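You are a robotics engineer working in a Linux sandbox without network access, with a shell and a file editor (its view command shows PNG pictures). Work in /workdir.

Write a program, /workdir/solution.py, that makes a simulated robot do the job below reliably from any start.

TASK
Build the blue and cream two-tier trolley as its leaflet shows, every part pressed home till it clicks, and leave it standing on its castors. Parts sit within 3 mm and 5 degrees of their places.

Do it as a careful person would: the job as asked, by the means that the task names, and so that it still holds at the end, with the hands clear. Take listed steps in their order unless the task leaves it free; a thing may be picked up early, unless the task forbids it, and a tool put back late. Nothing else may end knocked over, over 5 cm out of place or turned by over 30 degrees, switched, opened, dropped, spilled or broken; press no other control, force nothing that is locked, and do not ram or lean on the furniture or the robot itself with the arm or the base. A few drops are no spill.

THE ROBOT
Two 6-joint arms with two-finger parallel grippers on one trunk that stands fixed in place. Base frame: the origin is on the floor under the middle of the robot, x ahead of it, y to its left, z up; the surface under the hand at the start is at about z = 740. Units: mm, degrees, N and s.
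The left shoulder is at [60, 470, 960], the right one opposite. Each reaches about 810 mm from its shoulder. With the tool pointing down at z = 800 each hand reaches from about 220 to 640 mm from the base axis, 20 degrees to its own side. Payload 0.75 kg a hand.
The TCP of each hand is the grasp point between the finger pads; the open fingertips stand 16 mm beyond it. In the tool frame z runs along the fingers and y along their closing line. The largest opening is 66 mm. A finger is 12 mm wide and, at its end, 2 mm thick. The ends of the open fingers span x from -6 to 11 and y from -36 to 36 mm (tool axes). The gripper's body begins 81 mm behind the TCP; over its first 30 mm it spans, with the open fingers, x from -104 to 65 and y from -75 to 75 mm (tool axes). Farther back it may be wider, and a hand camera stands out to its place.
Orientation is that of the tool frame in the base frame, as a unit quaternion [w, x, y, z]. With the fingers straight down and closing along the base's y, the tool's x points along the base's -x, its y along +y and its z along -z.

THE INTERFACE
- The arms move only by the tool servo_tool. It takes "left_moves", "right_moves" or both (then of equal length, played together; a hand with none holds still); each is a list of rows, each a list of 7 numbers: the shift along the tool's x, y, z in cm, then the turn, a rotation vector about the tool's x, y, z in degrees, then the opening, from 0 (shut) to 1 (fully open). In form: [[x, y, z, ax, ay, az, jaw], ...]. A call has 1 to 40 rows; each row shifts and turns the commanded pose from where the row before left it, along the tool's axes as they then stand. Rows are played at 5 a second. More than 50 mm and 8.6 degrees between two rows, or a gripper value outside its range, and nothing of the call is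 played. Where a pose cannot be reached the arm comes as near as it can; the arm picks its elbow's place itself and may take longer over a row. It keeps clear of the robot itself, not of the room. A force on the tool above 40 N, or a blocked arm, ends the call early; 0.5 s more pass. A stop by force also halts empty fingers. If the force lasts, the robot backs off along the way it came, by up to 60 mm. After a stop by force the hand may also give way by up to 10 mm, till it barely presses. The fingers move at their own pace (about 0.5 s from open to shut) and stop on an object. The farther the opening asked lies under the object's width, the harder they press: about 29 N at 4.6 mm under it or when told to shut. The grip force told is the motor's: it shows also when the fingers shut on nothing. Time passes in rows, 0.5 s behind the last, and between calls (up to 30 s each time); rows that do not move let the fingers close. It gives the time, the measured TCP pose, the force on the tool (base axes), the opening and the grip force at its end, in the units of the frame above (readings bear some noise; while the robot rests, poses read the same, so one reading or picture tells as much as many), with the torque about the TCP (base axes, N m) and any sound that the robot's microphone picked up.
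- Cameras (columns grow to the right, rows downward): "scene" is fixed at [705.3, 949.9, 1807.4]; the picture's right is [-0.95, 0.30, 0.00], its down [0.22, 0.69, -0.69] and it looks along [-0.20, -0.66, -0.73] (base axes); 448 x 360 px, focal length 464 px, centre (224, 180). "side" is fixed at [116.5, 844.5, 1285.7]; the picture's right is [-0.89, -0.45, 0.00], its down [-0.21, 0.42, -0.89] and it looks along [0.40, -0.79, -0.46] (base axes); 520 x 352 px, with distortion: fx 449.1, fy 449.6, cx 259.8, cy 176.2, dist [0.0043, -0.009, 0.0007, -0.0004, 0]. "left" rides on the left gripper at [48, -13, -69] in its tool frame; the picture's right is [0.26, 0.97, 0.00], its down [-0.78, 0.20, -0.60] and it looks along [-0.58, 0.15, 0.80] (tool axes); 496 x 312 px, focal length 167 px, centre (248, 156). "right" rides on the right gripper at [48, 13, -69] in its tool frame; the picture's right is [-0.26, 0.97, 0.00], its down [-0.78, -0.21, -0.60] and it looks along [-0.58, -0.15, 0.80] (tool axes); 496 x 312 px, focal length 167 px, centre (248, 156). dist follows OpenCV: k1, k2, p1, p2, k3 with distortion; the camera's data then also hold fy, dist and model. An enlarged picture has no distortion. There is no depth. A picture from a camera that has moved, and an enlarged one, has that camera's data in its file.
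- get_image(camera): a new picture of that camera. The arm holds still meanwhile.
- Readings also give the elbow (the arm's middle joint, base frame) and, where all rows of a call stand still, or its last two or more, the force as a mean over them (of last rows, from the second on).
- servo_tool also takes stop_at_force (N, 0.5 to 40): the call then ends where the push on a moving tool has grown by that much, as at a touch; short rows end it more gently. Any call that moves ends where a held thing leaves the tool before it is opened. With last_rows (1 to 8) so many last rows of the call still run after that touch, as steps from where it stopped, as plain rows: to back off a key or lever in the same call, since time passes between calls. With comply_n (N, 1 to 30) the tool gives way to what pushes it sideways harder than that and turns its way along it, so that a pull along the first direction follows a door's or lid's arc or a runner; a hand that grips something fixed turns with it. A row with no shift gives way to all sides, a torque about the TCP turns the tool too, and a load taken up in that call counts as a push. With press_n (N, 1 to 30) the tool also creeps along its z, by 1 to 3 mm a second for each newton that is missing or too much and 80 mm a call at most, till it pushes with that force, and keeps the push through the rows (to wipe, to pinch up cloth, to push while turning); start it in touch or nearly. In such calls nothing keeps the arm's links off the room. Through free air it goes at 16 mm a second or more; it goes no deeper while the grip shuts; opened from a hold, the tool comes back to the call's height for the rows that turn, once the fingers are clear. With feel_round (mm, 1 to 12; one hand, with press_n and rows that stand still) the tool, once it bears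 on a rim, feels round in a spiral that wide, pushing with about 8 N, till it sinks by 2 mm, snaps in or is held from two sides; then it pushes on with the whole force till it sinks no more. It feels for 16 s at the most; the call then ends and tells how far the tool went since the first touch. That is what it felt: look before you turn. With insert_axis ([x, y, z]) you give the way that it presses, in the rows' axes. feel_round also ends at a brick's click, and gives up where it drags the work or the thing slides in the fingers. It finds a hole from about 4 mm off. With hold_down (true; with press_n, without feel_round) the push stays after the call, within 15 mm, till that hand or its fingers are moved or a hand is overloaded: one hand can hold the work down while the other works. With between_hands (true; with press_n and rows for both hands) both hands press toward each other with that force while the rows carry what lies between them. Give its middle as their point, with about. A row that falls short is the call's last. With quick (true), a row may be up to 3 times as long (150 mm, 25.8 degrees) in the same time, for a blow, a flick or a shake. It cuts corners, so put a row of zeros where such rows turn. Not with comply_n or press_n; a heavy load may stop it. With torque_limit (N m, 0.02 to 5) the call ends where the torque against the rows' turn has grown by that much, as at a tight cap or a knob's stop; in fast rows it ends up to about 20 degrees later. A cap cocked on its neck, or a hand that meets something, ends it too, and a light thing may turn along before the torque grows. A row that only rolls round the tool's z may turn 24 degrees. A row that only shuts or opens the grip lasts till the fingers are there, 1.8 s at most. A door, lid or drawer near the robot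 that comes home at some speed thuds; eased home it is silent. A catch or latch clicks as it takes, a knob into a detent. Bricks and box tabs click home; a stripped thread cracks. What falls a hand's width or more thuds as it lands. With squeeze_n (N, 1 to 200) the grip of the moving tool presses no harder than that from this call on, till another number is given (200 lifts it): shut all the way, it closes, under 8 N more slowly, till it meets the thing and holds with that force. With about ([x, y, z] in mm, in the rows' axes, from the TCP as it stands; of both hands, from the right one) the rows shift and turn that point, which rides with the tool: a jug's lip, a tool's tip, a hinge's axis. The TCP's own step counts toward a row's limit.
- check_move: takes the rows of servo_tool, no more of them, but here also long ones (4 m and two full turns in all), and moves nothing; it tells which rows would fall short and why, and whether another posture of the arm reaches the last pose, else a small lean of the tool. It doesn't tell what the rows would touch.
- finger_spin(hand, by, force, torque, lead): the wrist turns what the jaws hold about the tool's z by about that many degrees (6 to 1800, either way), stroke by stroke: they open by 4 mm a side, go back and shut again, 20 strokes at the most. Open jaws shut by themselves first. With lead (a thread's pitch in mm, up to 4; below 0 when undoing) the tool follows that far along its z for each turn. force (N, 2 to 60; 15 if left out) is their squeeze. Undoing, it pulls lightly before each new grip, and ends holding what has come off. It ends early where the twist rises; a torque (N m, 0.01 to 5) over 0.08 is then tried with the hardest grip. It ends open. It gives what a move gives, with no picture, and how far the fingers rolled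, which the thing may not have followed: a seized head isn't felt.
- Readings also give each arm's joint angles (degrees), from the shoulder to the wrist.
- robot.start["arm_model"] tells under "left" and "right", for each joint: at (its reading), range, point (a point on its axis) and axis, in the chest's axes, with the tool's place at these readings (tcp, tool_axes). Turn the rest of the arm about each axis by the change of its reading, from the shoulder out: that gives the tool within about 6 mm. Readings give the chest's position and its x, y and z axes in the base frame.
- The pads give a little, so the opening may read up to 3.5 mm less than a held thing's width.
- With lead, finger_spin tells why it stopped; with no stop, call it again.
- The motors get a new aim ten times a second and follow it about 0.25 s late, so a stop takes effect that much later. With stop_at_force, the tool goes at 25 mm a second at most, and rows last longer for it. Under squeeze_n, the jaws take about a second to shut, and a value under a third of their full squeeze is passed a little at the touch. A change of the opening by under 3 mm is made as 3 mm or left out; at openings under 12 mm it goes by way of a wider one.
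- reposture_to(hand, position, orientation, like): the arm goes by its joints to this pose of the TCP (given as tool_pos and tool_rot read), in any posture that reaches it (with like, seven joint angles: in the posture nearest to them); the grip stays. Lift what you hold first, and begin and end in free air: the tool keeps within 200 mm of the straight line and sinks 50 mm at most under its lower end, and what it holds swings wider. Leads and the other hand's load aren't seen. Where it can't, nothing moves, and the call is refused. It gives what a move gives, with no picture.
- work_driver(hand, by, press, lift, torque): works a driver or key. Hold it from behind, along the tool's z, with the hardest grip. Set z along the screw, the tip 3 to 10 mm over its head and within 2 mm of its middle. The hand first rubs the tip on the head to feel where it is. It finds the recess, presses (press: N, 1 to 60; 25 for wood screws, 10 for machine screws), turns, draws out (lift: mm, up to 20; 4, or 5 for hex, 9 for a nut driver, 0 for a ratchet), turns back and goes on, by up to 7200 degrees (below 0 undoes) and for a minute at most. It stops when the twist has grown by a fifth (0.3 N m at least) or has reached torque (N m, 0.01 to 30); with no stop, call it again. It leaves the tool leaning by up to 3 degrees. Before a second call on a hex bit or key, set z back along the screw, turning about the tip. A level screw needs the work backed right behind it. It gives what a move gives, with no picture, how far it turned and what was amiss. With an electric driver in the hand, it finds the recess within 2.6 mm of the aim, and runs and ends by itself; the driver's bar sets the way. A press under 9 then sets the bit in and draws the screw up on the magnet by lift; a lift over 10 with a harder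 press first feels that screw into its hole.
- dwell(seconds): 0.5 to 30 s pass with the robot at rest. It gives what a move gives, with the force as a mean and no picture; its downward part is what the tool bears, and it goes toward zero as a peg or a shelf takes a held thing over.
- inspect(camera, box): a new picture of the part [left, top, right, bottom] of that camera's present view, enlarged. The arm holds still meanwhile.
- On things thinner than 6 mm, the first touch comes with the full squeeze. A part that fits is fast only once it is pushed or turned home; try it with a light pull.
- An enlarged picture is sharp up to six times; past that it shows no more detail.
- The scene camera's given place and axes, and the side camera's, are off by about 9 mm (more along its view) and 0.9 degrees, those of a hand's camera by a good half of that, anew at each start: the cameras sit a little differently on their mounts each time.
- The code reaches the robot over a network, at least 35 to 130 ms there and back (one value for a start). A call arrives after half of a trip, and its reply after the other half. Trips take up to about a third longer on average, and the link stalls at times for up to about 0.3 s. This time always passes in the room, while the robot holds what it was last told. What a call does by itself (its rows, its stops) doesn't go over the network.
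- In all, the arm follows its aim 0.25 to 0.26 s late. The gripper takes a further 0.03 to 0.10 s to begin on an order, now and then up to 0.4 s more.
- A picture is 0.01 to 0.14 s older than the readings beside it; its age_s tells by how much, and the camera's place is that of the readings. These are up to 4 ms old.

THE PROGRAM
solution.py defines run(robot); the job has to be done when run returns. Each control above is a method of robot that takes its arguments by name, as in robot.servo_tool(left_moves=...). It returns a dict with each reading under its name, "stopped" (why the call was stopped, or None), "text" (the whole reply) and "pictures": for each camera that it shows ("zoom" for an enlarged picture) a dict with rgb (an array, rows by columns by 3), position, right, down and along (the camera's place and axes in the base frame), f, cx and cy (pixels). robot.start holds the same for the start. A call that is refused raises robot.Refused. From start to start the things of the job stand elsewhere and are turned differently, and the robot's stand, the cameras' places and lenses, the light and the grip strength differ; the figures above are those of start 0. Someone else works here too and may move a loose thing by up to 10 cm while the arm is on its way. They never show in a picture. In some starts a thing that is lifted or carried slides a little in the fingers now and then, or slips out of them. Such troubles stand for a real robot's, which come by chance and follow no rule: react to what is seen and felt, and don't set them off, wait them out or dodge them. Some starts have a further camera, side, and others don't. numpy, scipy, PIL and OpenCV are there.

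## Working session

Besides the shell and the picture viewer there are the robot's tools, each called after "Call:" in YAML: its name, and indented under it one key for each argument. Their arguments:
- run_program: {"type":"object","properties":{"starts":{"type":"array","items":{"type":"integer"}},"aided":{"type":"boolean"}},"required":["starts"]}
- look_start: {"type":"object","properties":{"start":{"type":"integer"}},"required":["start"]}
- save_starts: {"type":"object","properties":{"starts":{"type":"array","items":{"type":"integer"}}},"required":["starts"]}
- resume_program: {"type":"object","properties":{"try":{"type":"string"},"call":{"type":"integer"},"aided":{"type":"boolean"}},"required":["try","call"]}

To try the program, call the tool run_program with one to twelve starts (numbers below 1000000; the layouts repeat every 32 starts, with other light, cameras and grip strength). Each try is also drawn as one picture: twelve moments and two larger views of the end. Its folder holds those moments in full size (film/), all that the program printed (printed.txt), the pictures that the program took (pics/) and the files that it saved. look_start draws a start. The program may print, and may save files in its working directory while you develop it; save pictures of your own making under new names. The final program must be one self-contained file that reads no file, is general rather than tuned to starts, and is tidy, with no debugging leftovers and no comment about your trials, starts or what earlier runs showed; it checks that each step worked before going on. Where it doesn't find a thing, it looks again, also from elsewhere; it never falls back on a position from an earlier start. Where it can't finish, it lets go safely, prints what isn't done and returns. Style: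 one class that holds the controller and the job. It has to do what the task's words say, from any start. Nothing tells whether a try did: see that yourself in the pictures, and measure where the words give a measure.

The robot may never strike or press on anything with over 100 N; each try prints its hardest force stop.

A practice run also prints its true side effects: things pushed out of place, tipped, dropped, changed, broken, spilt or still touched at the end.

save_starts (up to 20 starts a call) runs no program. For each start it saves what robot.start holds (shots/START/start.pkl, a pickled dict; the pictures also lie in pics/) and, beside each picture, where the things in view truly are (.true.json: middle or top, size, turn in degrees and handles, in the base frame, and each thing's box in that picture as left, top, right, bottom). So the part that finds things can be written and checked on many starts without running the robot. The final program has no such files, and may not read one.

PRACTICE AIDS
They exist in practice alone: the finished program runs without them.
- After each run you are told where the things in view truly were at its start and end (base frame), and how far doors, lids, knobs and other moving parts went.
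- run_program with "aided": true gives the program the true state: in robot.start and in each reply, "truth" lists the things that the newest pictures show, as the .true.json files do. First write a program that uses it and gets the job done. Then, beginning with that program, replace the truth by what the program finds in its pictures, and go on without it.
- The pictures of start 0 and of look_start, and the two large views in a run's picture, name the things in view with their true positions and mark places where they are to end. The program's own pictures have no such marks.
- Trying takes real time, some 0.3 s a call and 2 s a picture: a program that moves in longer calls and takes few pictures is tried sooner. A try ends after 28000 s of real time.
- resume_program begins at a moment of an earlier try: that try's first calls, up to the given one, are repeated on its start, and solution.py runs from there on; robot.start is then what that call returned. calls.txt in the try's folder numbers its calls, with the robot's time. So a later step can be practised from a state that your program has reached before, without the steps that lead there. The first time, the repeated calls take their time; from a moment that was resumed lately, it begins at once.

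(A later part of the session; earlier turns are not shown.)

```bash
cd /workdir && cat src/50_control.py
```

```text
class TrolleyBuilder:
    """The controller of both arms and the job."""

    def __init__(self, robot):
        self.robot, self.reading = robot, robot.start
        self.arms = {hand: Record(
            shoulder=np.add(robot.start["arm_model"][hand]["point"][1], robot.start["chest position"]),
            offsets=np.zeros(6), base=np.eye(4), eye=camera_mount(hand), command=None, sense=np.ones(6),
            opening=OPENING, hold=None, inside=None, load=np.zeros((0, 4)),
            gain=np.ones(3, np.float32)) for hand in HANDS}
        self.focal = robot.start["pictures"]["left"]["f"]
        self.solids, self.trays, self.parts = {"platform": box(np.eye(4), PLATFORM)}, {}, {}
        self.fitted = {kind: set() for kind in SHAPES}
        for hand, arm in self.arms.items():
            arm.base = shift(arm.shoulder)
            self.solids[hand] = box(shift(arm.shoulder - 100 * Z), [200, 200, 260])
        self.snaps, self.stacked, self.site, self.spots, self.relays = 0, False, None, None, []
        self.random = np.random.default_rng(0)

    @staticmethod
    def expect(condition, trouble):
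        if not condition:
            raise RuntimeError(trouble)

    # ------------------------------------------------------------ readings and kinematics

    def call(self, control, **arguments):
        self.reading = getattr(self.robot, control)(**arguments)
        for line in self.reading["text"].splitlines():
            if line.startswith("heard"):
                self.snaps += line.count("snap") + line.count("click") - line.count("pop")
        return not self.reading["stopped"]

    def joints(self, hand):
        """The joint readings, sharpened by the finer reading of the tool's place."""
        q = np.delete(self.reading[hand + "_joint angles"], 2) * JOINT_SIGN[hand]
        miss = self.reading[hand + "_tool_pos"] - self.arms[hand].shoulder - chain(q)[2][:3, 3]
        return q + np.linalg.pinv(jacobian(q, np.zeros(3)), 1e-2) @ miss

    def forward(self, hand, q):
        arm = self.arms[hand]
        return arm.base @ chain(q + arm.offsets)[2]

    def pose(self, hand):
        return self.forward(hand, self.joints(hand))

    def width(self, hand):
        return self.reading[hand + "_grip_width"]

    def inverse(self, hand, T, near=None):
        """Joint angles for tool poses, with the wrist nearest to a posture; nan where there are none."""
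        arm = self.arms[hand]
        near = self.joints(hand) if near is None else near
        both = np.array([unchain(inv(arm.base) @ T, flip) - arm.offsets for flip in (1, -1)])
        both[~allowed(both)] = np.nan
        way = np.nan_to_num(np.abs(both - near).sum(-1), nan=np.inf)
        return np.where((way[0] <= way[1])[..., None], both[0], both[1])

    # ------------------------------------------------------------ room

    def body(self, hand, q, opening=None, load=None):
        """Centres and radii of the spheres that cover the forearm, the hand and its load."""
        arm = self.arms[hand]
        spheres = np.r_[hand_spheres(hand, self.width(hand) if opening is None else opening),
                        arm.load if load is None else load]
        elbow, wrist, T = chain(q + arm.offsets)
        along = np.linspace(0, 1, 7)[:, None]
        forearm = place(arm.base, wrist[..., None, :] * (1 - along) + elbow[..., None, :] * along)
        return (np.concatenate([place(arm.base @ T, spheres[:, :3]), forearm], -2),
                np.r_[spheres[:, 3], np.full(7, 45)])

    def room(self, hand, q, opening=None, load=None, ignore=()):
        """The gap that each posture leaves to the table, the things on it and the other arm."""
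        gap = np.full(len(q), -np.inf)
        valid = ~np.isnan(q).any(-1)
        if not valid.any():
            return gap
        centres, radii = self.body(hand, q[valid], opening, load)
        least = np.full(centres.shape[:2], 100.0) if "table" in ignore else centres[..., 2] - TABLE + 3
        low, high = centres.min(0), centres.max(0)
        for name, solid in self.solids.items():
            close = box_distance(solid, (low + high) / 2) - norm(high - low) / 2 - radii < 30
            if name not in ignore and close.any():
                least[:, close] = np.minimum(least[:, close], box_distance(solid, centres[:, close]))
        if "arm" not in ignore:
            others, sizes = self.body(OTHER[hand], self.joints(OTHER[hand]))
            apart, index = cKDTree(others).query(centres[:, ::3], distance_upper_bound=150)
            least[:, ::3] = np.minimum(least[:, ::3], apart - np.r_[sizes, 0][index] - 25)
        gap[valid] = np.minimum((least - radii).min(-1), 30)
        return gap

    def way_room(self, hand, a, b, margin):
        """Whether the straight way between two postures is free; its ends may be tighter."""
        steps = int(np.abs((b - a) * [3, 3, 2, 1, 1, 0.7]).max() / 4) + 3
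        gap = self.room(hand, np.linspace(a, b, steps))
        ramp = np.arange(steps) * 2.0
        return (gap >= np.minimum(margin, np.minimum(gap[0] + ramp, gap[-1] + ramp[::-1]) - 2)).all()

    def detours(self, hand, q, margin):
        """Postures in free air that the arm can go to straight from q."""
        T = self.forward(hand, q)
        x, y, z, back = grid((0, -50), (0, 70 * SIDE[hand]), (0, 50, 140), (0, 90))[:, 1:]
        moves = frame(p=np.c_[x, y, z]) @ T @ shift(-np.outer(back, Z))
        options = np.r_[self.inverse(hand, moves, q), [self.home(hand)],
                        q + self.random.normal(size=(20, 6)) * [15, 15, 15, 20, 25, 20] - [0, 20, 0, 0, 0, 0]]
        options = options[allowed(options) & (np.abs(options[:, 4]) > 10) & (self.room(hand, options) > margin / 2)]
        return [via for via in options if self.way_room(hand, q, via, margin)]

    def route(self, hand, goal):
        """Postures that lead to the goal through free air, or None. It grows ways from both ends until two meet."""
        outward, inward, tried = [[self.joints(hand)]], [[goal]], set()
        for margin in np.repeat([12, 6, 2], 4):
            lengths = [np.array([norm(np.diff(way, axis=0)).sum() for way in ways]) for ways in (outward, inward)]
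            gaps = norm(np.array([way[-1] for way in outward])[:, None] - [way[-1] for way in inward])
            order = zip(*np.unravel_index(np.argsort(np.add.outer(*lengths) + 1.2 * gaps, axis=None), gaps.shape))
            for a, b in [pair for pair in order if (*pair, margin) not in tried][:80]:
                tried.add((a, b, margin))
                if self.way_room(hand, outward[a][-1], inward[b][-1], margin):
                    return outward[a][1:] + inward[b][::-1]
            for ways in (outward, inward):
                way = ways[self.random.integers(len(ways))]
                ways += [way + [via] for via in self.detours(hand, way[-1], margin)]
        return None

    def effort(self, hand, ways):
        """The strain of following each way, a row of tool poses, with the better bend of the wrist."""
        arm = self.arms[hand]
        return np.min([strain(unchain(inv(arm.base) @ ways, flip) - arm.offsets).max(-1) for flip in (1, -1)], 0)

    def plan(self, hand, ways, cost=0, margin=0, **room):
        """The best of several ways, each a row of tool poses, that the arm can follow; or None."""
        arm = self.arms[hand]
        q = np.concatenate([unchain(inv(arm.base) @ ways, flip) - arm.offsets for flip in (1, -1)])
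        cost = (np.tile(cost + np.zeros(len(ways)), 2) + strain(q).max(1)
                + 0.02 * np.abs(q[:, 0] - self.joints(hand)).sum(1))
        cost[np.isnan(cost) | (np.abs(q - np.roll(q, 1, 1))[:, 1:] > 50).any((1, 2))] = np.inf
        order, best = np.argsort(cost)[:np.isfinite(cost).sum()], None
        for some in np.array_split(order, len(order) * q.shape[1] // 150 + 1):
            if len(some) == 0 or (best and cost[some[0]] > best.cost):
                break
            gap = self.room(hand, q[some].reshape(-1, 6), **room).reshape(len(some), -1) - margin
            tight = 20 * np.exp(-np.abs(gap.min(1)) / 3) + 20 * np.exp(-np.abs(gap[:, 0]) / 5)
            total = np.where(gap.min(1) > 0, cost[some] + tight, np.inf)
            i = some[total.argmin()]
            if total.min() < (best.cost if best else np.inf):
                best = Record(hand=hand, index=i % len(ways), poses=ways[i % len(ways)], q=q[i], cost=total.min())
        return best

    # ------------------------------------------------------------ motion

    @staticmethod
    def home(hand):
        return np.array([-15.0 * SIDE[hand], -25, 105, 0, 85, 0])

    def swing(self, hand, q):
        """Goes straight through joint space, and so learns again what the arm is commanded to."""
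        arm = self.arms[hand]
        sense = np.tanh((q - self.joints(hand)) / 0.3)
        command = command_for(q, sense)
        T = chain(command)[2]
        done = self.call("reposture_to", hand=hand, position=(T[:3, 3] + arm.shoulder).tolist(),
                         orientation=np.roll(Rotation.from_matrix(T[:3, :3]).as_quat(), 1).tolist(),
                         like=np.insert(command * JOINT_SIGN[hand], 2, 0).tolist())
        arm.command, arm.sense = command if done else None, sense
        return done

    def travel(self, hand, goal):
        """Takes the hand through free air to a posture. False if there is no way or something stopped it."""
        pending = self.route(hand, goal)
        for _ in range(40 if pending else 0):
            try:
                if not self.swing(hand, pending[0]):
                    break
                pending.pop(0)
                if not pending:
                    return True
            except self.robot.Refused:
                start = self.joints(hand)
                share = min((0.5, 0.35, 0.65), key=lambda s: abs(start[4] + s * (pending[0] - start)[4]) < 12)
                pending.insert(0, start + share * (pending[0] - start))
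        return False

    def park(self, *hands):
        """Takes the hands out of the way; if one is hemmed in, it goes after the other."""
        for hand in hands * 2:
            if np.abs(self.joints(hand) - self.home(hand)).max() > 5:
                self.travel(hand, self.home(hand))
        self.expect(all(np.abs(self.joints(hand) - self.home(hand)).max() < 10 for hand in hands), "an arm is hemmed in")

    def play(self, commands, **options):
        """Plays equally long lists of joint commands, each from the arm's present one. False if stopped."""
        q = np.array([[self.arms[hand].command, *commands[hand]] for hand in commands])
        needed = np.r_[True, (np.abs(np.diff(q, axis=1))[..., :3] > 0.1).any((0, 2))] | (np.arange(q.shape[1]) % 2 == 0)
        needed[-1] = True
        aims = chain(q[:, needed])[2]
        steps = inv(aims[:, :-1]) @ aims[:, 1:]
        turns = norm(rotvec(steps[..., :3, :3].reshape(-1, 3, 3))).reshape(steps.shape[:2])
        parts = np.maximum(turns / 5, norm(steps[..., :3, 3]) / 25).max(0).astype(int) + 1
        rows = {}
        for hand, moves in zip(commands, steps):
            pieces = [np.r_[[np.eye(4)], between(np.eye(4), move, n)] for move, n in zip(moves, parts)]
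            moves = np.concatenate([inv(p[:-1]) @ p[1:] for p in pieces] + [[np.eye(4)] * 2])
            rows[hand] = np.c_[moves[:, :3, 3] / 10, rotvec(moves[:, :3, :3]),
                               np.full(len(moves), self.arms[hand].opening / OPENING)].tolist()
        done = all(self.call("servo_tool", **{h + "_moves": rows[h][first:first + 40] for h in rows}, **options)
                   for first in range(0, parts.sum() + 2, 40))
        for hand in commands:
            self.arms[hand].command = commands[hand][-1] if done else None
        return done

    def follow(self, paths, forces=None, point=None, **options):
        """Takes one or both hands through equally long lists of poses. False if the call was stopped.

        With forces, a point of the tool exerts one of them at each pose. Wherever a joint turns round,
        a row of its own first takes up the joint's friction. Poses beyond the reach are drawn in.
        """
        commands = {}
        for hand, poses in paths.items():
            arm, q = self.arms[hand], self.joints(hand)
            if arm.command is None:
                self.swing(hand, q)
            last, drift = arm.command, np.clip(arm.command - command_for(q, arm.sense), -1.5, 1.5)
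            commands[hand] = []
            for i, T in enumerate(inv(arm.base) @ poses):
                wrist = place(T, -HAND * Z)
                T = shift(unit(wrist) * min(REACH - norm(wrist), 0)) @ T
                goal = min((unchain(T, flip) - arm.offsets for flip in (1, -1)), key=lambda g: np.abs(g - q).sum())
                sense = np.where(np.abs(goal - q) > STILL, np.sign(goal - q), arm.sense)
                load = 0 if forces is None else torques(goal + arm.offsets, point, forces[i])
                before, after = command_for(goal, arm.sense, load) + drift, command_for(goal, sense, load) + drift
                commands[hand] += [last + after - before, after]
                last, q, arm.sense = after, goal, sense
        return self.play(commands, **options)

    def glide(self, goals, step=10, **options):
        """Moves one or both hands along straight lines, by about step mm a row."""
        ways = [inv(self.pose(hand)) @ T for hand, T in goals.items()]
        n = int(max(max(norm(T[:3, 3]) / step, norm(rotvec(T[:3, :3])) / 4) for T in ways)) + 1
        return self.follow({hand: between(self.pose(hand), T, n) for hand, T in goals.items()}, **options)

    def eased(self, hand, T, point, weights):
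        """A pose that brings a point of the tool to its place at T, and spares the stiff joints a reversal.

        The weights tell how many mm a degree about each of the tool's axes is worth.
        """
        q = self.joints(hand)
        moves = inv(self.pose(hand)) @ np.r_[self.forward(hand, q + 0.01 * np.eye(6)), [T]]
        effects = np.c_[place(moves, point) - point, rotvec(moves[:, :3, :3]) * weights]
        options = []
        for free in product((1, 0), repeat=3):
            J = effects[:6].T / 0.01 * [*free, 1, 1, 1]
            change = np.linalg.solve(J.T @ J + 0.02 * np.eye(6), J.T @ effects[6])
            turned = (change * self.arms[hand].sense < -STILL)[:3]
            options.append((norm(J @ change - effects[6]) ** 2 + turned @ [0.4, 1.2, 1.2], change))
        return self.forward(hand, q + min(options, key=lambda option: option[0])[1])

    def creep(self, hand, poses, point, weights=0.6):
        """Takes a point of the tool through close poses, with a fresh reading before each."""
        return all(self.follow({hand: [self.eased(hand, T, point, weights)]}, comply_n=30) for T in poses)

    def settle(self, hand, T, point=np.zeros(3), tolerance=0.4, weights=0.6):
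        """Glides to a pose in free air and corrects what is left over. False if it doesn't get there."""
        def miss():
            left = inv(T) @ self.pose(hand)
            return np.hypot(norm(place(left, point) - point), weights / 2 * norm(rotvec(left[:3, :3])))

        if miss() > 4 and not self.glide({hand: T}, 6, comply_n=30):
            return False
        for _ in range(5):
            if not tolerance < miss() < 15 or not self.creep(hand, [T], point, weights):
                break
        return miss() < 5

    def grip(self, hands, opening, **options):
        """Opens or shuts the fingers of a hand, or of several, to an opening in mm."""
        hands = [hands] if hands in HANDS else hands
        for hand in hands:
            self.arms[hand].opening = opening
        self.call("servo_tool", **{h + "_moves": [[0] * 6 + [opening / OPENING]] * 2 for h in hands}, **options)

    # ------------------------------------------------------------ looking

    def picture(self, hand, target=None, size=None):
        """A picture from a hand; with a target, enlarged to take in size mm around it."""
        self.call("dwell", seconds=0.5)
        q = self.joints(hand)
        T = self.forward(hand, q) @ self.arms[hand].eye
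        if target is None:
            reply = self.robot.get_image(camera=hand)
        else:
            p = place(inv(T), target)
            half = IMAGE_SIZE / 2 * np.clip(size * self.focal / p[2] / IMAGE_SIZE[1], 1 / 6, 1)
            middle = np.clip(IMAGE_SIZE / 2 + self.focal * p[:2] / p[2], half, IMAGE_SIZE - half)
            reply = self.robot.inspect(camera=hand, box=[int(v) for v in (*middle - half, *middle + half)])
        shot = reply["pictures"][hand if target is None else "zoom"]
        return Record(rgb=shot["rgb"] * self.arms[hand].gain, f=shot["f"], centre=np.array([shot["cx"], shot["cy"]]),
                      T=T, q=q, hand=hand, fingers=[(self.pose(each), self.width(each)) for each in HANDS])

    def covered(self, view, names=()):
        """The pixels that show a finger or one of the named solids."""
        mask = np.zeros(view.rgb.shape[:2], np.uint8)
        for (tool, opening), side, sections in product(view.fingers, (1, -1), zip(FINGER, FINGER[1:])):
            points = place(tool, [[x, side * (opening / 2 + y), z] for z, *span, thick in sections
                                  for x, y in product(span, (-1, thick))])
            if place(inv(view.T), points)[:, 2].max() > 40:
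                paint(mask, project(view, points))
        for name in set(names) & set(self.solids):
            ends = corners(self.solids[name], 1)
            points = (ends[:, None, None] + (ends[:, None] - ends[:, None, None]) * np.linspace(0, 1, 12)[:, None])
            points = points.reshape(-1, 3)
            points = points[place(inv(view.T), points)[:, 2] > 40]
            if len(points):
                paint(mask, project(view, points))
        return mask > 0

    def hidden(self, hand, eyes, target, ignore=()):
        """Whether a solid or the other hand stands between each eye and the target."""
        way = unit(eyes - target)[:, None] * np.arange(10, 150, 5)[:, None] + target
        centres, radii = self.body(OTHER[hand], self.joints(OTHER[hand]), load=np.zeros((0, 4)))
        blocked = (norm(way[:, :, None] - centres) < radii).any((1, 2))
        for name, solid in self.solids.items():
            if name not in ignore:
                blocked |= (box_distance(solid, way) < 4).any(1)
        return blocked

    def viewpoints(self, hand, target, distance, direction=Z, ignore=(), avoid=()):
        """Yields free postures whose camera sees the target from about that direction and distance."""
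        arm = self.arms[hand]
        bearing = heading(target - arm.shoulder)
        yaw, tilt, roll, far = grid(range(-90, 91, 30), (-30, -15, 0, 15, 30, 45, 60), (-60, -30, 0, 30, 60),
                                    (1, 1.3, 1.7))
        R = pointing(bearing + yaw, tilt, roll)
        sight = R @ unit([-0.25, 0.08 * SIDE[hand], 0.97])
        eyes = target - sight * (distance * far)[:, None]
        q = self.inverse(hand, frame(R, eyes - R @ arm.eye[:3, 3]))
        cost = (np.degrees(np.arccos(np.clip(-sight @ unit(direction), -1, 1))) + 50 * (far - 1)
                + 0.04 * np.abs(q - self.joints(hand)).sum(1) + 0.08 * np.abs(q[:, 3]) + 200 * (np.abs(q[:, 4]) < 15))
        for view in avoid:
            cost += 90 * np.clip(1 - norm(unit(view.T[:3, 3] - target) + sight) / 0.65, 0, 1)
        order = np.argsort(cost)[:np.isfinite(cost).sum()]
        for some in np.array_split(order, len(order) // 40 + 1):
            good = some[(self.room(hand, q[some]) > 20) & ~self.hidden(hand, eyes[some], target, ignore)]
            yield from q[good[:1]]

    def look(self, hand, target, distance, size=None, **wishes):
        """Goes to a viewpoint and takes a picture there; None if it gets to none."""
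        for _, q in zip(range(3), self.viewpoints(hand, np.asarray(target, float), distance, **wishes)):
            if self.travel(hand, q):
                return self.picture(hand, target if size else None, size)
        return None

    def look_round(self, count, hand, target, distance, size=None, **wishes):
        """Up to so many pictures of a target, from different sides."""
        views = []
        for _ in range(count):
            view = self.look(hand, target, distance, size, avoid=views, **wishes)
            views += [view] if view else []
        return views
```

```bash
cd /workdir && cat src/60_survey.py
```

```text
    # ------------------------------------------------------------ calibration

    def sight_blue_tray(self):
        """The rough pose of the blue tray, which lies upside down."""
        plane = frame(about(2, 90) @ about(0, 180), [0, 0, TABLE + TRAY[2]])
        for y, hand in product((0, 150, -150), HANDS):
            view = self.look(hand, [450, y, TABLE], 380, direction=[-0.5, 0.3 * SIDE[hand], 1])
            found = None
            if view:
                _, _, stats, middles = cv2.connectedComponentsWithStats((blueness(view.rgb) > 0).astype(np.uint8))
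                for blob in 1 + np.argsort(-stats[1:, 4])[:2]:
                    found = found or find_pattern(view, plane @ shift([*onto(view, plane, middles[[blob]])[0], 0]))
            self.park(hand)
            if found and len(found.points) > 50:
                return level(found.T, TABLE + TRAY[2])
        raise RuntimeError("the blue tray is not to be seen")

    def pattern_views(self, hand, tray):
        """Sightings of the tray's pattern from many postures."""
        arm, s, sightings = self.arms[hand], SIDE[hand], []
        for yaw, tilt, roll, distance in CALIBRATION_VIEWS:
            R = pointing(s * yaw, tilt, s * roll)
            eye = tray[:3, 3] + [-30, 50 * s, 0] - distance * R @ unit([-0.15, 0, 1])
            T = frame(R, eye - R @ arm.eye[:3, 3])
            T[2, 3] = max(T[2, 3], TABLE + 130)
            q = self.inverse(hand, shift(unit(arm.shoulder - T[:3, 3]) * np.arange(0, 200, 10)[:, None]) @ T)
            q = q[(q[:, 2] > 38) & (np.abs(q[:, 4]) > 12) & (self.room(hand, q) > 25)]
            if len(q) and self.travel(hand, q[0]):
                found = find_pattern(self.picture(hand), tray)
                if found and len(found.points) > 35 and found.lead > 1.5:
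                    sightings.append(found)
        self.park(hand)
        return sightings

    def calibrate(self):
        """Fits joint offsets, shoulder places and camera mounts to views of the blue tray."""
        for _ in range(3):
            tray = self.sight_blue_tray()
            self.solids["blue"] = tray_box(tray)
            self.solids["leaflet"] = box(shift([tray[0, 3] + 200, 0, TABLE]), [200, 2000, 700])
            sightings = {hand: self.pattern_views(hand, tray) for hand in HANDS}
            if min(map(len, sightings.values())) < 7:
                continue

            def model(x, hand):
                x = x[3:21] if hand == "left" else x[21:]
                return x[:6], shift(self.arms[hand].shoulder) @ twist(x[6:12]), camera_mount(hand) @ twist(x[12:])

            def moved(x):
                return tray @ shift([*x[:2], 0]) @ turn(2, x[2])

            def misses(x):
                result = []
                for hand in HANDS:
                    offsets, base, eye = model(x, hand)
                    by_arm = base @ chain(np.array([f.view.q for f in sightings[hand]]) + offsets)[2]
                    by_sight = moved(x) @ np.array([inv(f.T) @ f.view.T for f in sightings[hand]]) @ inv(eye)
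                    miss = inv(by_sight) @ by_arm
                    result.append(np.c_[miss[:, :3, 3], 4 * rotvec(miss[:, :3, :3])])
                return np.concatenate(result)

            prior = np.repeat([0.08, 0.08, 1.0, 0.04, 0.6, 0.08], 3)
            x = fit(lambda x: misses(x).ravel(), np.zeros(39), np.r_[0, 0, 0, prior, prior],
                    (200, 50, 10, 4, 2, 1.5, 1.5))
            if (np.abs(misses(x)).max(1) < 1.5).mean() > 0.8:
                for hand, arm in self.arms.items():
                    arm.offsets, arm.base, arm.eye = model(x, hand)
                    self.balance(hand, sightings[hand])
                self.note("cal", [len(s) for s in sightings.values()], np.sqrt((misses(x) ** 2).mean(0)), np.abs(misses(x)).max(), moved(x)[:3, 3])
                self.set_tray("blue", moved(x))
                return [found.view for hand in HANDS for found in sightings[hand]]
        raise RuntimeError("the arms could not be calibrated")

    def balance(self, hand, sightings):
        """Takes a camera's colour cast from the blue tray, and brings the sightings' views up to date."""
        arm, colours = self.arms[hand], []
        for found in sightings:
            beside = place(found.T, flat(found.points + PITCH / 2)[np.abs(found.points).max(1) < 60])
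            u, v = np.clip(project(found.view, beside).astype(int), 0, IMAGE_SIZE - 1).T
            colours.append(found.view.rgb[v, u])
        colour = np.median(np.vstack(colours), 0)
        arm.gain = (TRAY_BLUE * colour[1] / colour).astype(np.float32)
        for view in (found.view for found in sightings):
            view.rgb, view.T = view.rgb * arm.gain, self.forward(hand, view.q) @ arm.eye
            view.fingers = [(self.forward(hand, view.q), OPENING)]

    def set_tray(self, name, T):
        """Notes where a tray is, and with it all that is fitted to it."""
        poses = {name: T}
        if self.stacked:
            poses = {"blue": T @ shift(-Z * STOREY * (name == "cream")), "cream": T @ shift(Z * STOREY * (name == "blue"))}
        self.trays.update(poses)
        for name, T in poses.items():
            self.solids[name] = tray_box(T)
            for kind, (tray, height, size) in FITTED.items():
                for corner in self.fitted[kind] if tray == name else ():
                    self.solids[f"{name} {kind} {corner}"] = box(T @ shift(SOCKETS[corner] + Z * height), size)

    def trolley(self):
        """The names of the solids that make up the trolley so far."""
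        return [name for name in self.solids if name.split()[0] in ("blue", "cream")[:1 + self.stacked]]

    def note(self, *what):
        pass

    # ------------------------------------------------------------ the table from above

    def layers(self, views, plane, extent, hide=()):
        """The views laid on a plane at 2 mm a pixel; nan where one doesn't show the plane well."""
        u, v = np.meshgrid(*(np.arange(-e, e, 2.0) for e in extent))
        points, result = place(plane, np.stack([u, v, 0 * u], -1)), []
        for view in views:
            marked = Record(**{**vars(view), "rgb": np.dstack([view.rgb, self.covered(view, hide)]).astype(np.float32)})
            image, seen = rectify(marked, plane, extent, 0.5)
            sight = view.T[:3, 3] - points
            seen &= (image[..., 3] == 0) & (sight @ plane[:3, 2] > 0.55 * norm(sight))
            result.append(np.where(seen[..., None], image[..., :3], np.float32(np.nan)))
        return np.array(result), points

    def chart(self, views, height, hide=()):
        """The table from above, sharp at a height: the median of the views, and each pixel's place."""
        layers, points = self.layers(views, shift([500, 0, TABLE + height]), (300, 760), hide)
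        count = np.isfinite(layers[..., 0]).sum(0)
        median = np.take_along_axis(np.sort(layers, 0), (np.maximum(count, 1) - 1)[None, ..., None] // 2, 0)[0]
        return Record(rgb=np.nan_to_num(median), points=points, count=count)

    def scan(self, again=0):
        """Pictures of the whole table from above; each time again from other places."""
        views = []
        for hand in HANDS:
            self.open(hand)
            for x, y in ((340, 100), (340, 380), (560, 450), (600, 200)):
                target = np.array([x, y * SIDE[hand], TABLE]) + min(again, 1) * self.random.normal(size=3) * [40, 60, 0]
                views.append(self.look(hand, target, 300, ignore=self.solids))
            self.park(hand)
        return [view for view in views if view]

    def open(self, hand):
        if self.width(hand) < OPENING - 6:
            self.grip(hand, OPENING)

    def find_leaflet(self, views):
        """Puts the leaflet, which stands behind the blue tray, among the solids."""
        chart, tray = self.chart(views, 0, ["blue"]), self.trays["blue"][:3, 3]
        red, green, _ = hues(chart.rgb, 0.5)
        paper = ((np.abs(red) < 0.1) & (np.abs(green) < 0.16) & (chart.count > 0)).astype(np.uint8)
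        paper = cv2.morphologyEx(paper, cv2.MORPH_OPEN, np.ones((9, 4))) > 0
        paper &= (chart.points[..., 0] > tray[0]) & (np.abs(chart.points[..., 1] - tray[1]) < 160)
        rows = np.flatnonzero(paper.any(1))
        if len(rows) < 40:
            return
        x, y, _ = chart.points[rows, paper.argmax(1)[rows]].T
        a, b = fit(lambda p: x - np.median(x) - p[0] - p[1] * (y - tray[1]) / 100, [0, 0], [0, 0], (30, 10, 5, 3, 3))
        foot = frame(about(2, -np.degrees(np.arctan(b / 100))), [np.median(x) + a - 2, tray[1], TABLE])
        along = np.arange(-350, 350, 2.0)
        u, v = ((place(foot, np.c_[0 * along + 10, along, 0 * along]) - chart.points[0, 0])[:, :2] / 2).astype(int).T
        wood = np.convolve(red[np.clip(v, 0, len(red) - 1), np.clip(u, 0, red.shape[1] - 1)] > 0.13, np.ones(7), "same") > 6
        low, high = along[wood & (along < -100)].max(initial=-350), along[wood & (along > 100)].min(initial=350)
        foot = foot @ shift(Y * (low + high) / 2)

        def blur(lean):
            face = foot @ turn(1, lean - 90) @ shift(X * 90)
            light = self.layers(views, face, (70, 140))[0].sum(-1)
            light = light[np.isfinite(light).mean((1, 2)) > 0.1]
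            light /= np.nanmedian(light, (1, 2), keepdims=True)
            return np.nanmean(np.abs(light[:, None] - light))

        lean = min(range(4, 36, 2), key=blur) - 2
        self.solids["leaflet"] = box(foot @ turn(1, lean) @ shift([100, 0, 150]), [200, high - low, 380])
        self.note("leaflet", foot[:3, 3], heading(foot[:3, 0]), high - low, lean)

    def find_blocks(self, views):
        """Puts the wooden blocks among the solids; each shows a row of four holes."""
        for name, (pitch, size) in BLOCKS.items():
            chart = self.chart(views, size[2], ["rest", "rail 55", "rail -55"])
            red, _, light = hues(chart.rgb, 1.2)
            dark = 1 - light / cv2.morphologyEx(light, cv2.MORPH_CLOSE, np.ones((11, 11)))
            dark *= cv2.erode((red > 0.12).astype(np.uint8), np.ones((9, 9)))
            dark = np.minimum(dark, 0.3)

            def holes(yaw):
                spots = sum(bar(4, 4, yaw, 60, (k * pitch / 2, 0)) for k in (-1.5, -0.5, 0.5, 1.5))
                ground = bar(size[0] / 2 - 4, size[1] / 2 - 4, yaw, 60)
                return spots / spots.sum() - 2 * ground / ground.sum()

            score, yaw = best_turns(dark, holes, range(0, 180, 3))
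            at = np.unravel_index(score.argmax(), score.shape)
            self.note(name, score[at], chart.points[at], yaw[at])
            if score[at] > 0.06:
                self.solids[name] = box(frame(about(2, yaw[at]), chart.points[at] - Z * size[2] / 2), size)

    def find_tubes(self, views):
        """Poses of the tubes that lie on their rest or on the table, the clearest first."""
        def kernel(yaw):
            core = bar(TUBE_LENGTH / 2, 5, yaw, 54)
            rim = bar(TUBE_LENGTH / 2 + 12, 15, yaw, 54) - bar(TUBE_LENGTH / 2 + 2, 8, yaw, 54)
            return core / core.sum() - 1.5 * rim / rim.sum()

        charts = [self.chart(views, height, self.trolley() + ["cream", "leaflet"]) for height in TUBE_HEIGHTS]
        creams = [np.float32((creamness(chart.rgb) + 1) / 2 * (chart.count > 0)) for chart in charts]
        score, yaw = map(np.array, zip(*(best_turns(cream, kernel, range(-90, 90, 2)) for cream in creams)))
        points, tubes = np.array([chart.points for chart in charts]), []
        while score.max() > 0.45 and len(tubes) + len(self.fitted["tube"]) < 4:
            at = np.unravel_index(score.argmax(), score.shape)
            T = frame(about(2, yaw[at]) @ about(1, 90), points[at])
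            self.note("tube", score[at], points[at], yaw[at])
            score[box_distance(box(T, [60, 30, 310]), points) < 0] = 0
            tubes.append(T @ shift(-MIDDLE["tube"]))
        return tubes

    def list_tubes(self, views):
        """Lists the loose tubes anew, and puts the rest that bears them among the solids."""
        for name in self.loose("tube"):
            self.forget(name)
        tubes = self.find_tubes(views)
        for T in tubes:
            self.register("tube", place(T, MIDDLE["tube"]), T)
        borne = np.array([T for T in tubes if T[2, 3] > TABLE + 15])
        if len(borne) == 0:
            return
        middle = place(borne, MIDDLE["tube"]).mean(0)
        rest = frame(about(2, heading(borne[0, :3, 2])), [*middle[:2], TABLE])
        known = self.solids.get("rest")
        if known is None or (np.abs(place(inv(known.T), place(borne, MIDDLE["tube"])))[:, :2] > [8, known.half[1] - 15]).any():
            width = 184 + TUBE_PITCH * (4 - len(borne))
            self.solids["rest"] = box(rest, [150, width, 8])
            for x in (55, -55):
                self.solids[f"rail {x}"] = box(rest @ shift(X * x), [21, width, 48])

    def find_cream_tray(self, views):
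        """Looks for the cream tray on the table. True if it was found."""
        chart = self.chart(views, 10, ["blue", "leaflet"])
        cream = cv2.blur(creamness(chart.rgb) * (chart.count > 0), (70, 70))
        for _ in range(3):
            point = chart.points[np.unravel_index(cream.argmax(), cream.shape)]
            if self.locate_tray("cream", shift([*point[:2], TABLE]), self.nearer(point)):
                return True
            cream[norm(chart.points - point) < 150] = -1
        return False

    def find_blue_things(self, views):
        """Lists the small blue things on the table that aren't known yet, with a guess at their kind."""
        chart = self.chart(views, 10, self.trolley() + self.measured() + ["cream", "leaflet"])
        known = [part.point for part in self.parts.values() if part.T is None]
        blue = cv2.morphologyEx((blueness(chart.rgb) > 0).astype(np.uint8), cv2.MORPH_OPEN, np.ones((3, 3)))
        count, labels = cv2.connectedComponents(blue)
        for blob in (labels == label for label in range(1, count)):
            area, light = 4 * blob.sum(), np.median(chart.rgb[blob][:, 1])
            point = chart.points[blob].mean(0)
            if 100 < area < 5000 and all(norm(point - other) > 20 for other in known):
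                self.register("castor" if area > 6.5 * light and len(self.fitted["castor"]) < 4 else "cap", point)
                self.note("thing", point, area, light)

    def find_table(self, views):
        """Finds the table's front and left edges, and keeps places well within them."""
        chart = self.chart(views, 0)
        wood = cv2.morphologyEx((hues(chart.rgb, 1)[0] > 0.13).astype(np.uint8), cv2.MORPH_OPEN, np.ones((7, 7)))
        x, y = chart.points[0, :, 0], chart.points[:, 0, 1]
        front = np.median(x[wood[np.abs(y) < 300].argmax(1)])
        left = np.median(y[::-1][wood[::-1, (x > front + 10) & (x < front + 200)].argmax(0)])
        self.spots = flat(grid(np.arange(front + 35, 620, 10), np.arange(-400, left - 40, 10)).T, TABLE)
        self.note("table", front, left)

    def register(self, kind, point, T=None):
        """Puts a loose part on the list and among the solids."""
        name = next(name for name in (f"part {i}" for i in range(999)) if name not in self.parts)
        self.parts[name] = Record(kind=kind, point=point, T=T)
        size = [44, 44, 104] if kind == "castor" else [24, 24, 40]
        self.solids[name] = box(shift([*point[:2], TABLE]), size) if T is None else part_box(kind, T)
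        return name

    def forget(self, name):
        del self.parts[name], self.solids[name]

    def loose(self, kind):
        return [name for name, part in self.parts.items() if part.kind == kind]

    def measured(self):
        """The names of the castors and caps on the table whose pose is known."""
        return [name for name, part in self.parts.items() if part.kind != "tube" and part.T is not None]

    def survey(self):
        """Calibrates the arms and finds everything on the table."""
        views = self.calibrate() + self.scan()
        self.find_trolley()
        self.find_leaflet(views)
        self.find_cream_tray(views)
        self.list_tubes(views)
        self.find_blocks(views)
        self.find_blue_things(views)
        self.find_table(views)
        self.site = self.choose_site()

    def nearer(self, point):
        """The hand whose shoulder is nearer to a point."""
        return min(HANDS, key=lambda hand: norm(point - self.arms[hand].shoulder))

    def locate_tray(self, name, guess, hand):
        """Measures a tray that lies level at about the guess. True if its pattern was seen so."""
        floor, seen = shift(Z * FLOOR * (guess[2, 2] > 0)), []
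        while len(seen) < 3 and (view := self.look(hand, guess[:3, 3], 230, ignore=[name], avoid=seen)):
            seen.append(view)
            found = find_pattern(view, guess @ floor)
            if found and len(found.points) > 35 and found.lead > 1:
                self.note("tray", name, len(found.points), found.T[:3, 3], found.T[:3, 2], heading(found.T[:3, 0]))
                if np.abs(place(found.T @ inv(floor), SOCKETS)[:, 2] - guess[2, 3]).max() < 8:
                    self.set_tray(name, level(found.T, guess[2, 3]))
                    return True
        return False

    def find_trolley(self):
        """Measures the trolley's top tray. If need be it looks around, and tries a bare tray either way up."""
        name = "cream" if self.stacked else "blue"
        guesses = [self.trays[name]]
        if len(self.fitted["castor"]) == 4 and not self.fitted["tube"]:
            guesses = [level(T, TABLE + (CASTOR_HEIGHT if T[2, 2] > 0 else TRAY[2])) for T in guesses[0] @ turn(0, np.array([0, 180]))]
        for aside, guess in product(([0, 0, 0], [0, -90, 0], [0, 90, 0], [-90, 0, 0]), guesses):
            hand = self.nearer(guess[:3, 3] + aside)
            self.park(OTHER[hand])
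            if self.locate_tray(name, shift(aside) @ guess, hand):
                return
        raise RuntimeError("the trolley is not to be seen standing")

    # ------------------------------------------------------------ parts from close by

    def read(self, view, kind, hide=()):
        """Adds to a view what shows a part of that kind on the table."""
        view.evidence = creamness(view.rgb, 0.145) if kind == "tube" else partness(view.rgb)
        view.covered = self.covered(view, self.trolley() + list(hide))
        view.edges = edge_points(view.evidence, view.covered)
        return view

    def measure(self, name, hand):
        """Looks closely at a castor or cap. Its new name on the list, or None if nothing is there."""
        point = self.parts[name].point
        for _ in range(3):
            views = self.look_round(3, hand, point, 160, 120, ignore=[name])
            self.forget(name)
            views = [self.read(view, "castor", self.measured()) for view in views]
            matches = [(*match_part(views, kind, point, TABLE), kind) for kind in RESTS if views and len(self.fitted[kind]) < 4]
            fits = [(fit_outline(views, T, kind, [0.03] * 3 + [0.1] * 3), kind)
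                    for score, T, kind in sorted(matches, key=lambda match: -match[0]) if score > 100]
            for T, kind in fits:
                self.note("examine", kind, agreement(views, T, kind), support(views, T, kind), place(T, MIDDLE[kind]), T[:3, 2], T[:3, 1])
                if agreement(views, T, kind) > 0.5 and support(views, T, kind) > 0.6:
                    name = self.register(kind, place(T, MIDDLE[kind]), T)
                    self.find_blue_things(views)
                    return name
            if not fits:
                return None
            point = place(fits[0][0], MIDDLE[fits[0][1]])
            name = self.register(fits[0][1], point)
        self.forget(name)
        return None

    def examine(self, name, hand):
        """Measures a castor or cap and its neighbours, by that hand if it is near enough. Returns as measure does."""
        if norm(self.parts[name].point - self.arms[hand].shoulder) > 680:
            hand = self.nearer(self.parts[name].point)
        self.park(OTHER[hand])
        name = self.measure(name, hand)
        for other, part in list(self.parts.items()) if name else ():
            if part.T is None and norm(part.point - self.parts[name].point) < 70:
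                self.measure(other, hand)
        return name

    def find(self, kind, hand):
        """The name of a castor or cap, as near to that hand as there is one, freshly measured."""
        for again in range(4):
            for _ in range(12):
                names = [name for name, part in self.parts.items() if part.kind == kind or again and part.T is None]
                if not names:
                    break
                name = self.examine(min(names, key=lambda name: norm(self.parts[name].point - self.arms[hand].shoulder)), hand)
                if name and self.parts[name].kind == kind:
                    return name
            for name in self.measured() if again else ():
                self.forget(name)
            self.find_blue_things(self.scan(again))
        raise RuntimeError(f"no further {kind} is to be found")

    def find_tube(self):
        """The name of the loose tube that lies nearest to the trolley, freshly measured."""
        def nearest():
            return min(self.loose("tube"), key=lambda name: norm(self.parts[name].point - self.trays["blue"][:3, 3]))

        for again in range(6):
            if not self.loose("tube"):
                self.list_tubes(self.scan(again))
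                continue
            point = self.parts[nearest()].point
            self.park(OTHER[self.nearer(point)])
            views = [self.read(view, "tube") for view in self.look_round(3, self.nearer(point), point, 210, ignore=self.solids)]
            self.list_tubes(views)
            if self.loose("tube") and norm(self.parts[nearest()].point - point) < 50:
                name = nearest()
                T = fit_outline(views, self.parts[name].T, "tube", [0.3, 0.3, 3, 0.1, 0.1, 0.3], (5, 3, 2, 1.5))
                self.note("tube fit", agreement(views, T, "tube"), support(views, T, "tube"), place(T, MIDDLE["tube"]), place(T, MIDDLE["tube"]) - self.parts[name].point, slope(T))
                self.forget(name)
                return self.register("tube", place(T, MIDDLE["tube"]), T)
        raise RuntimeError("no further tube is to be found")
```

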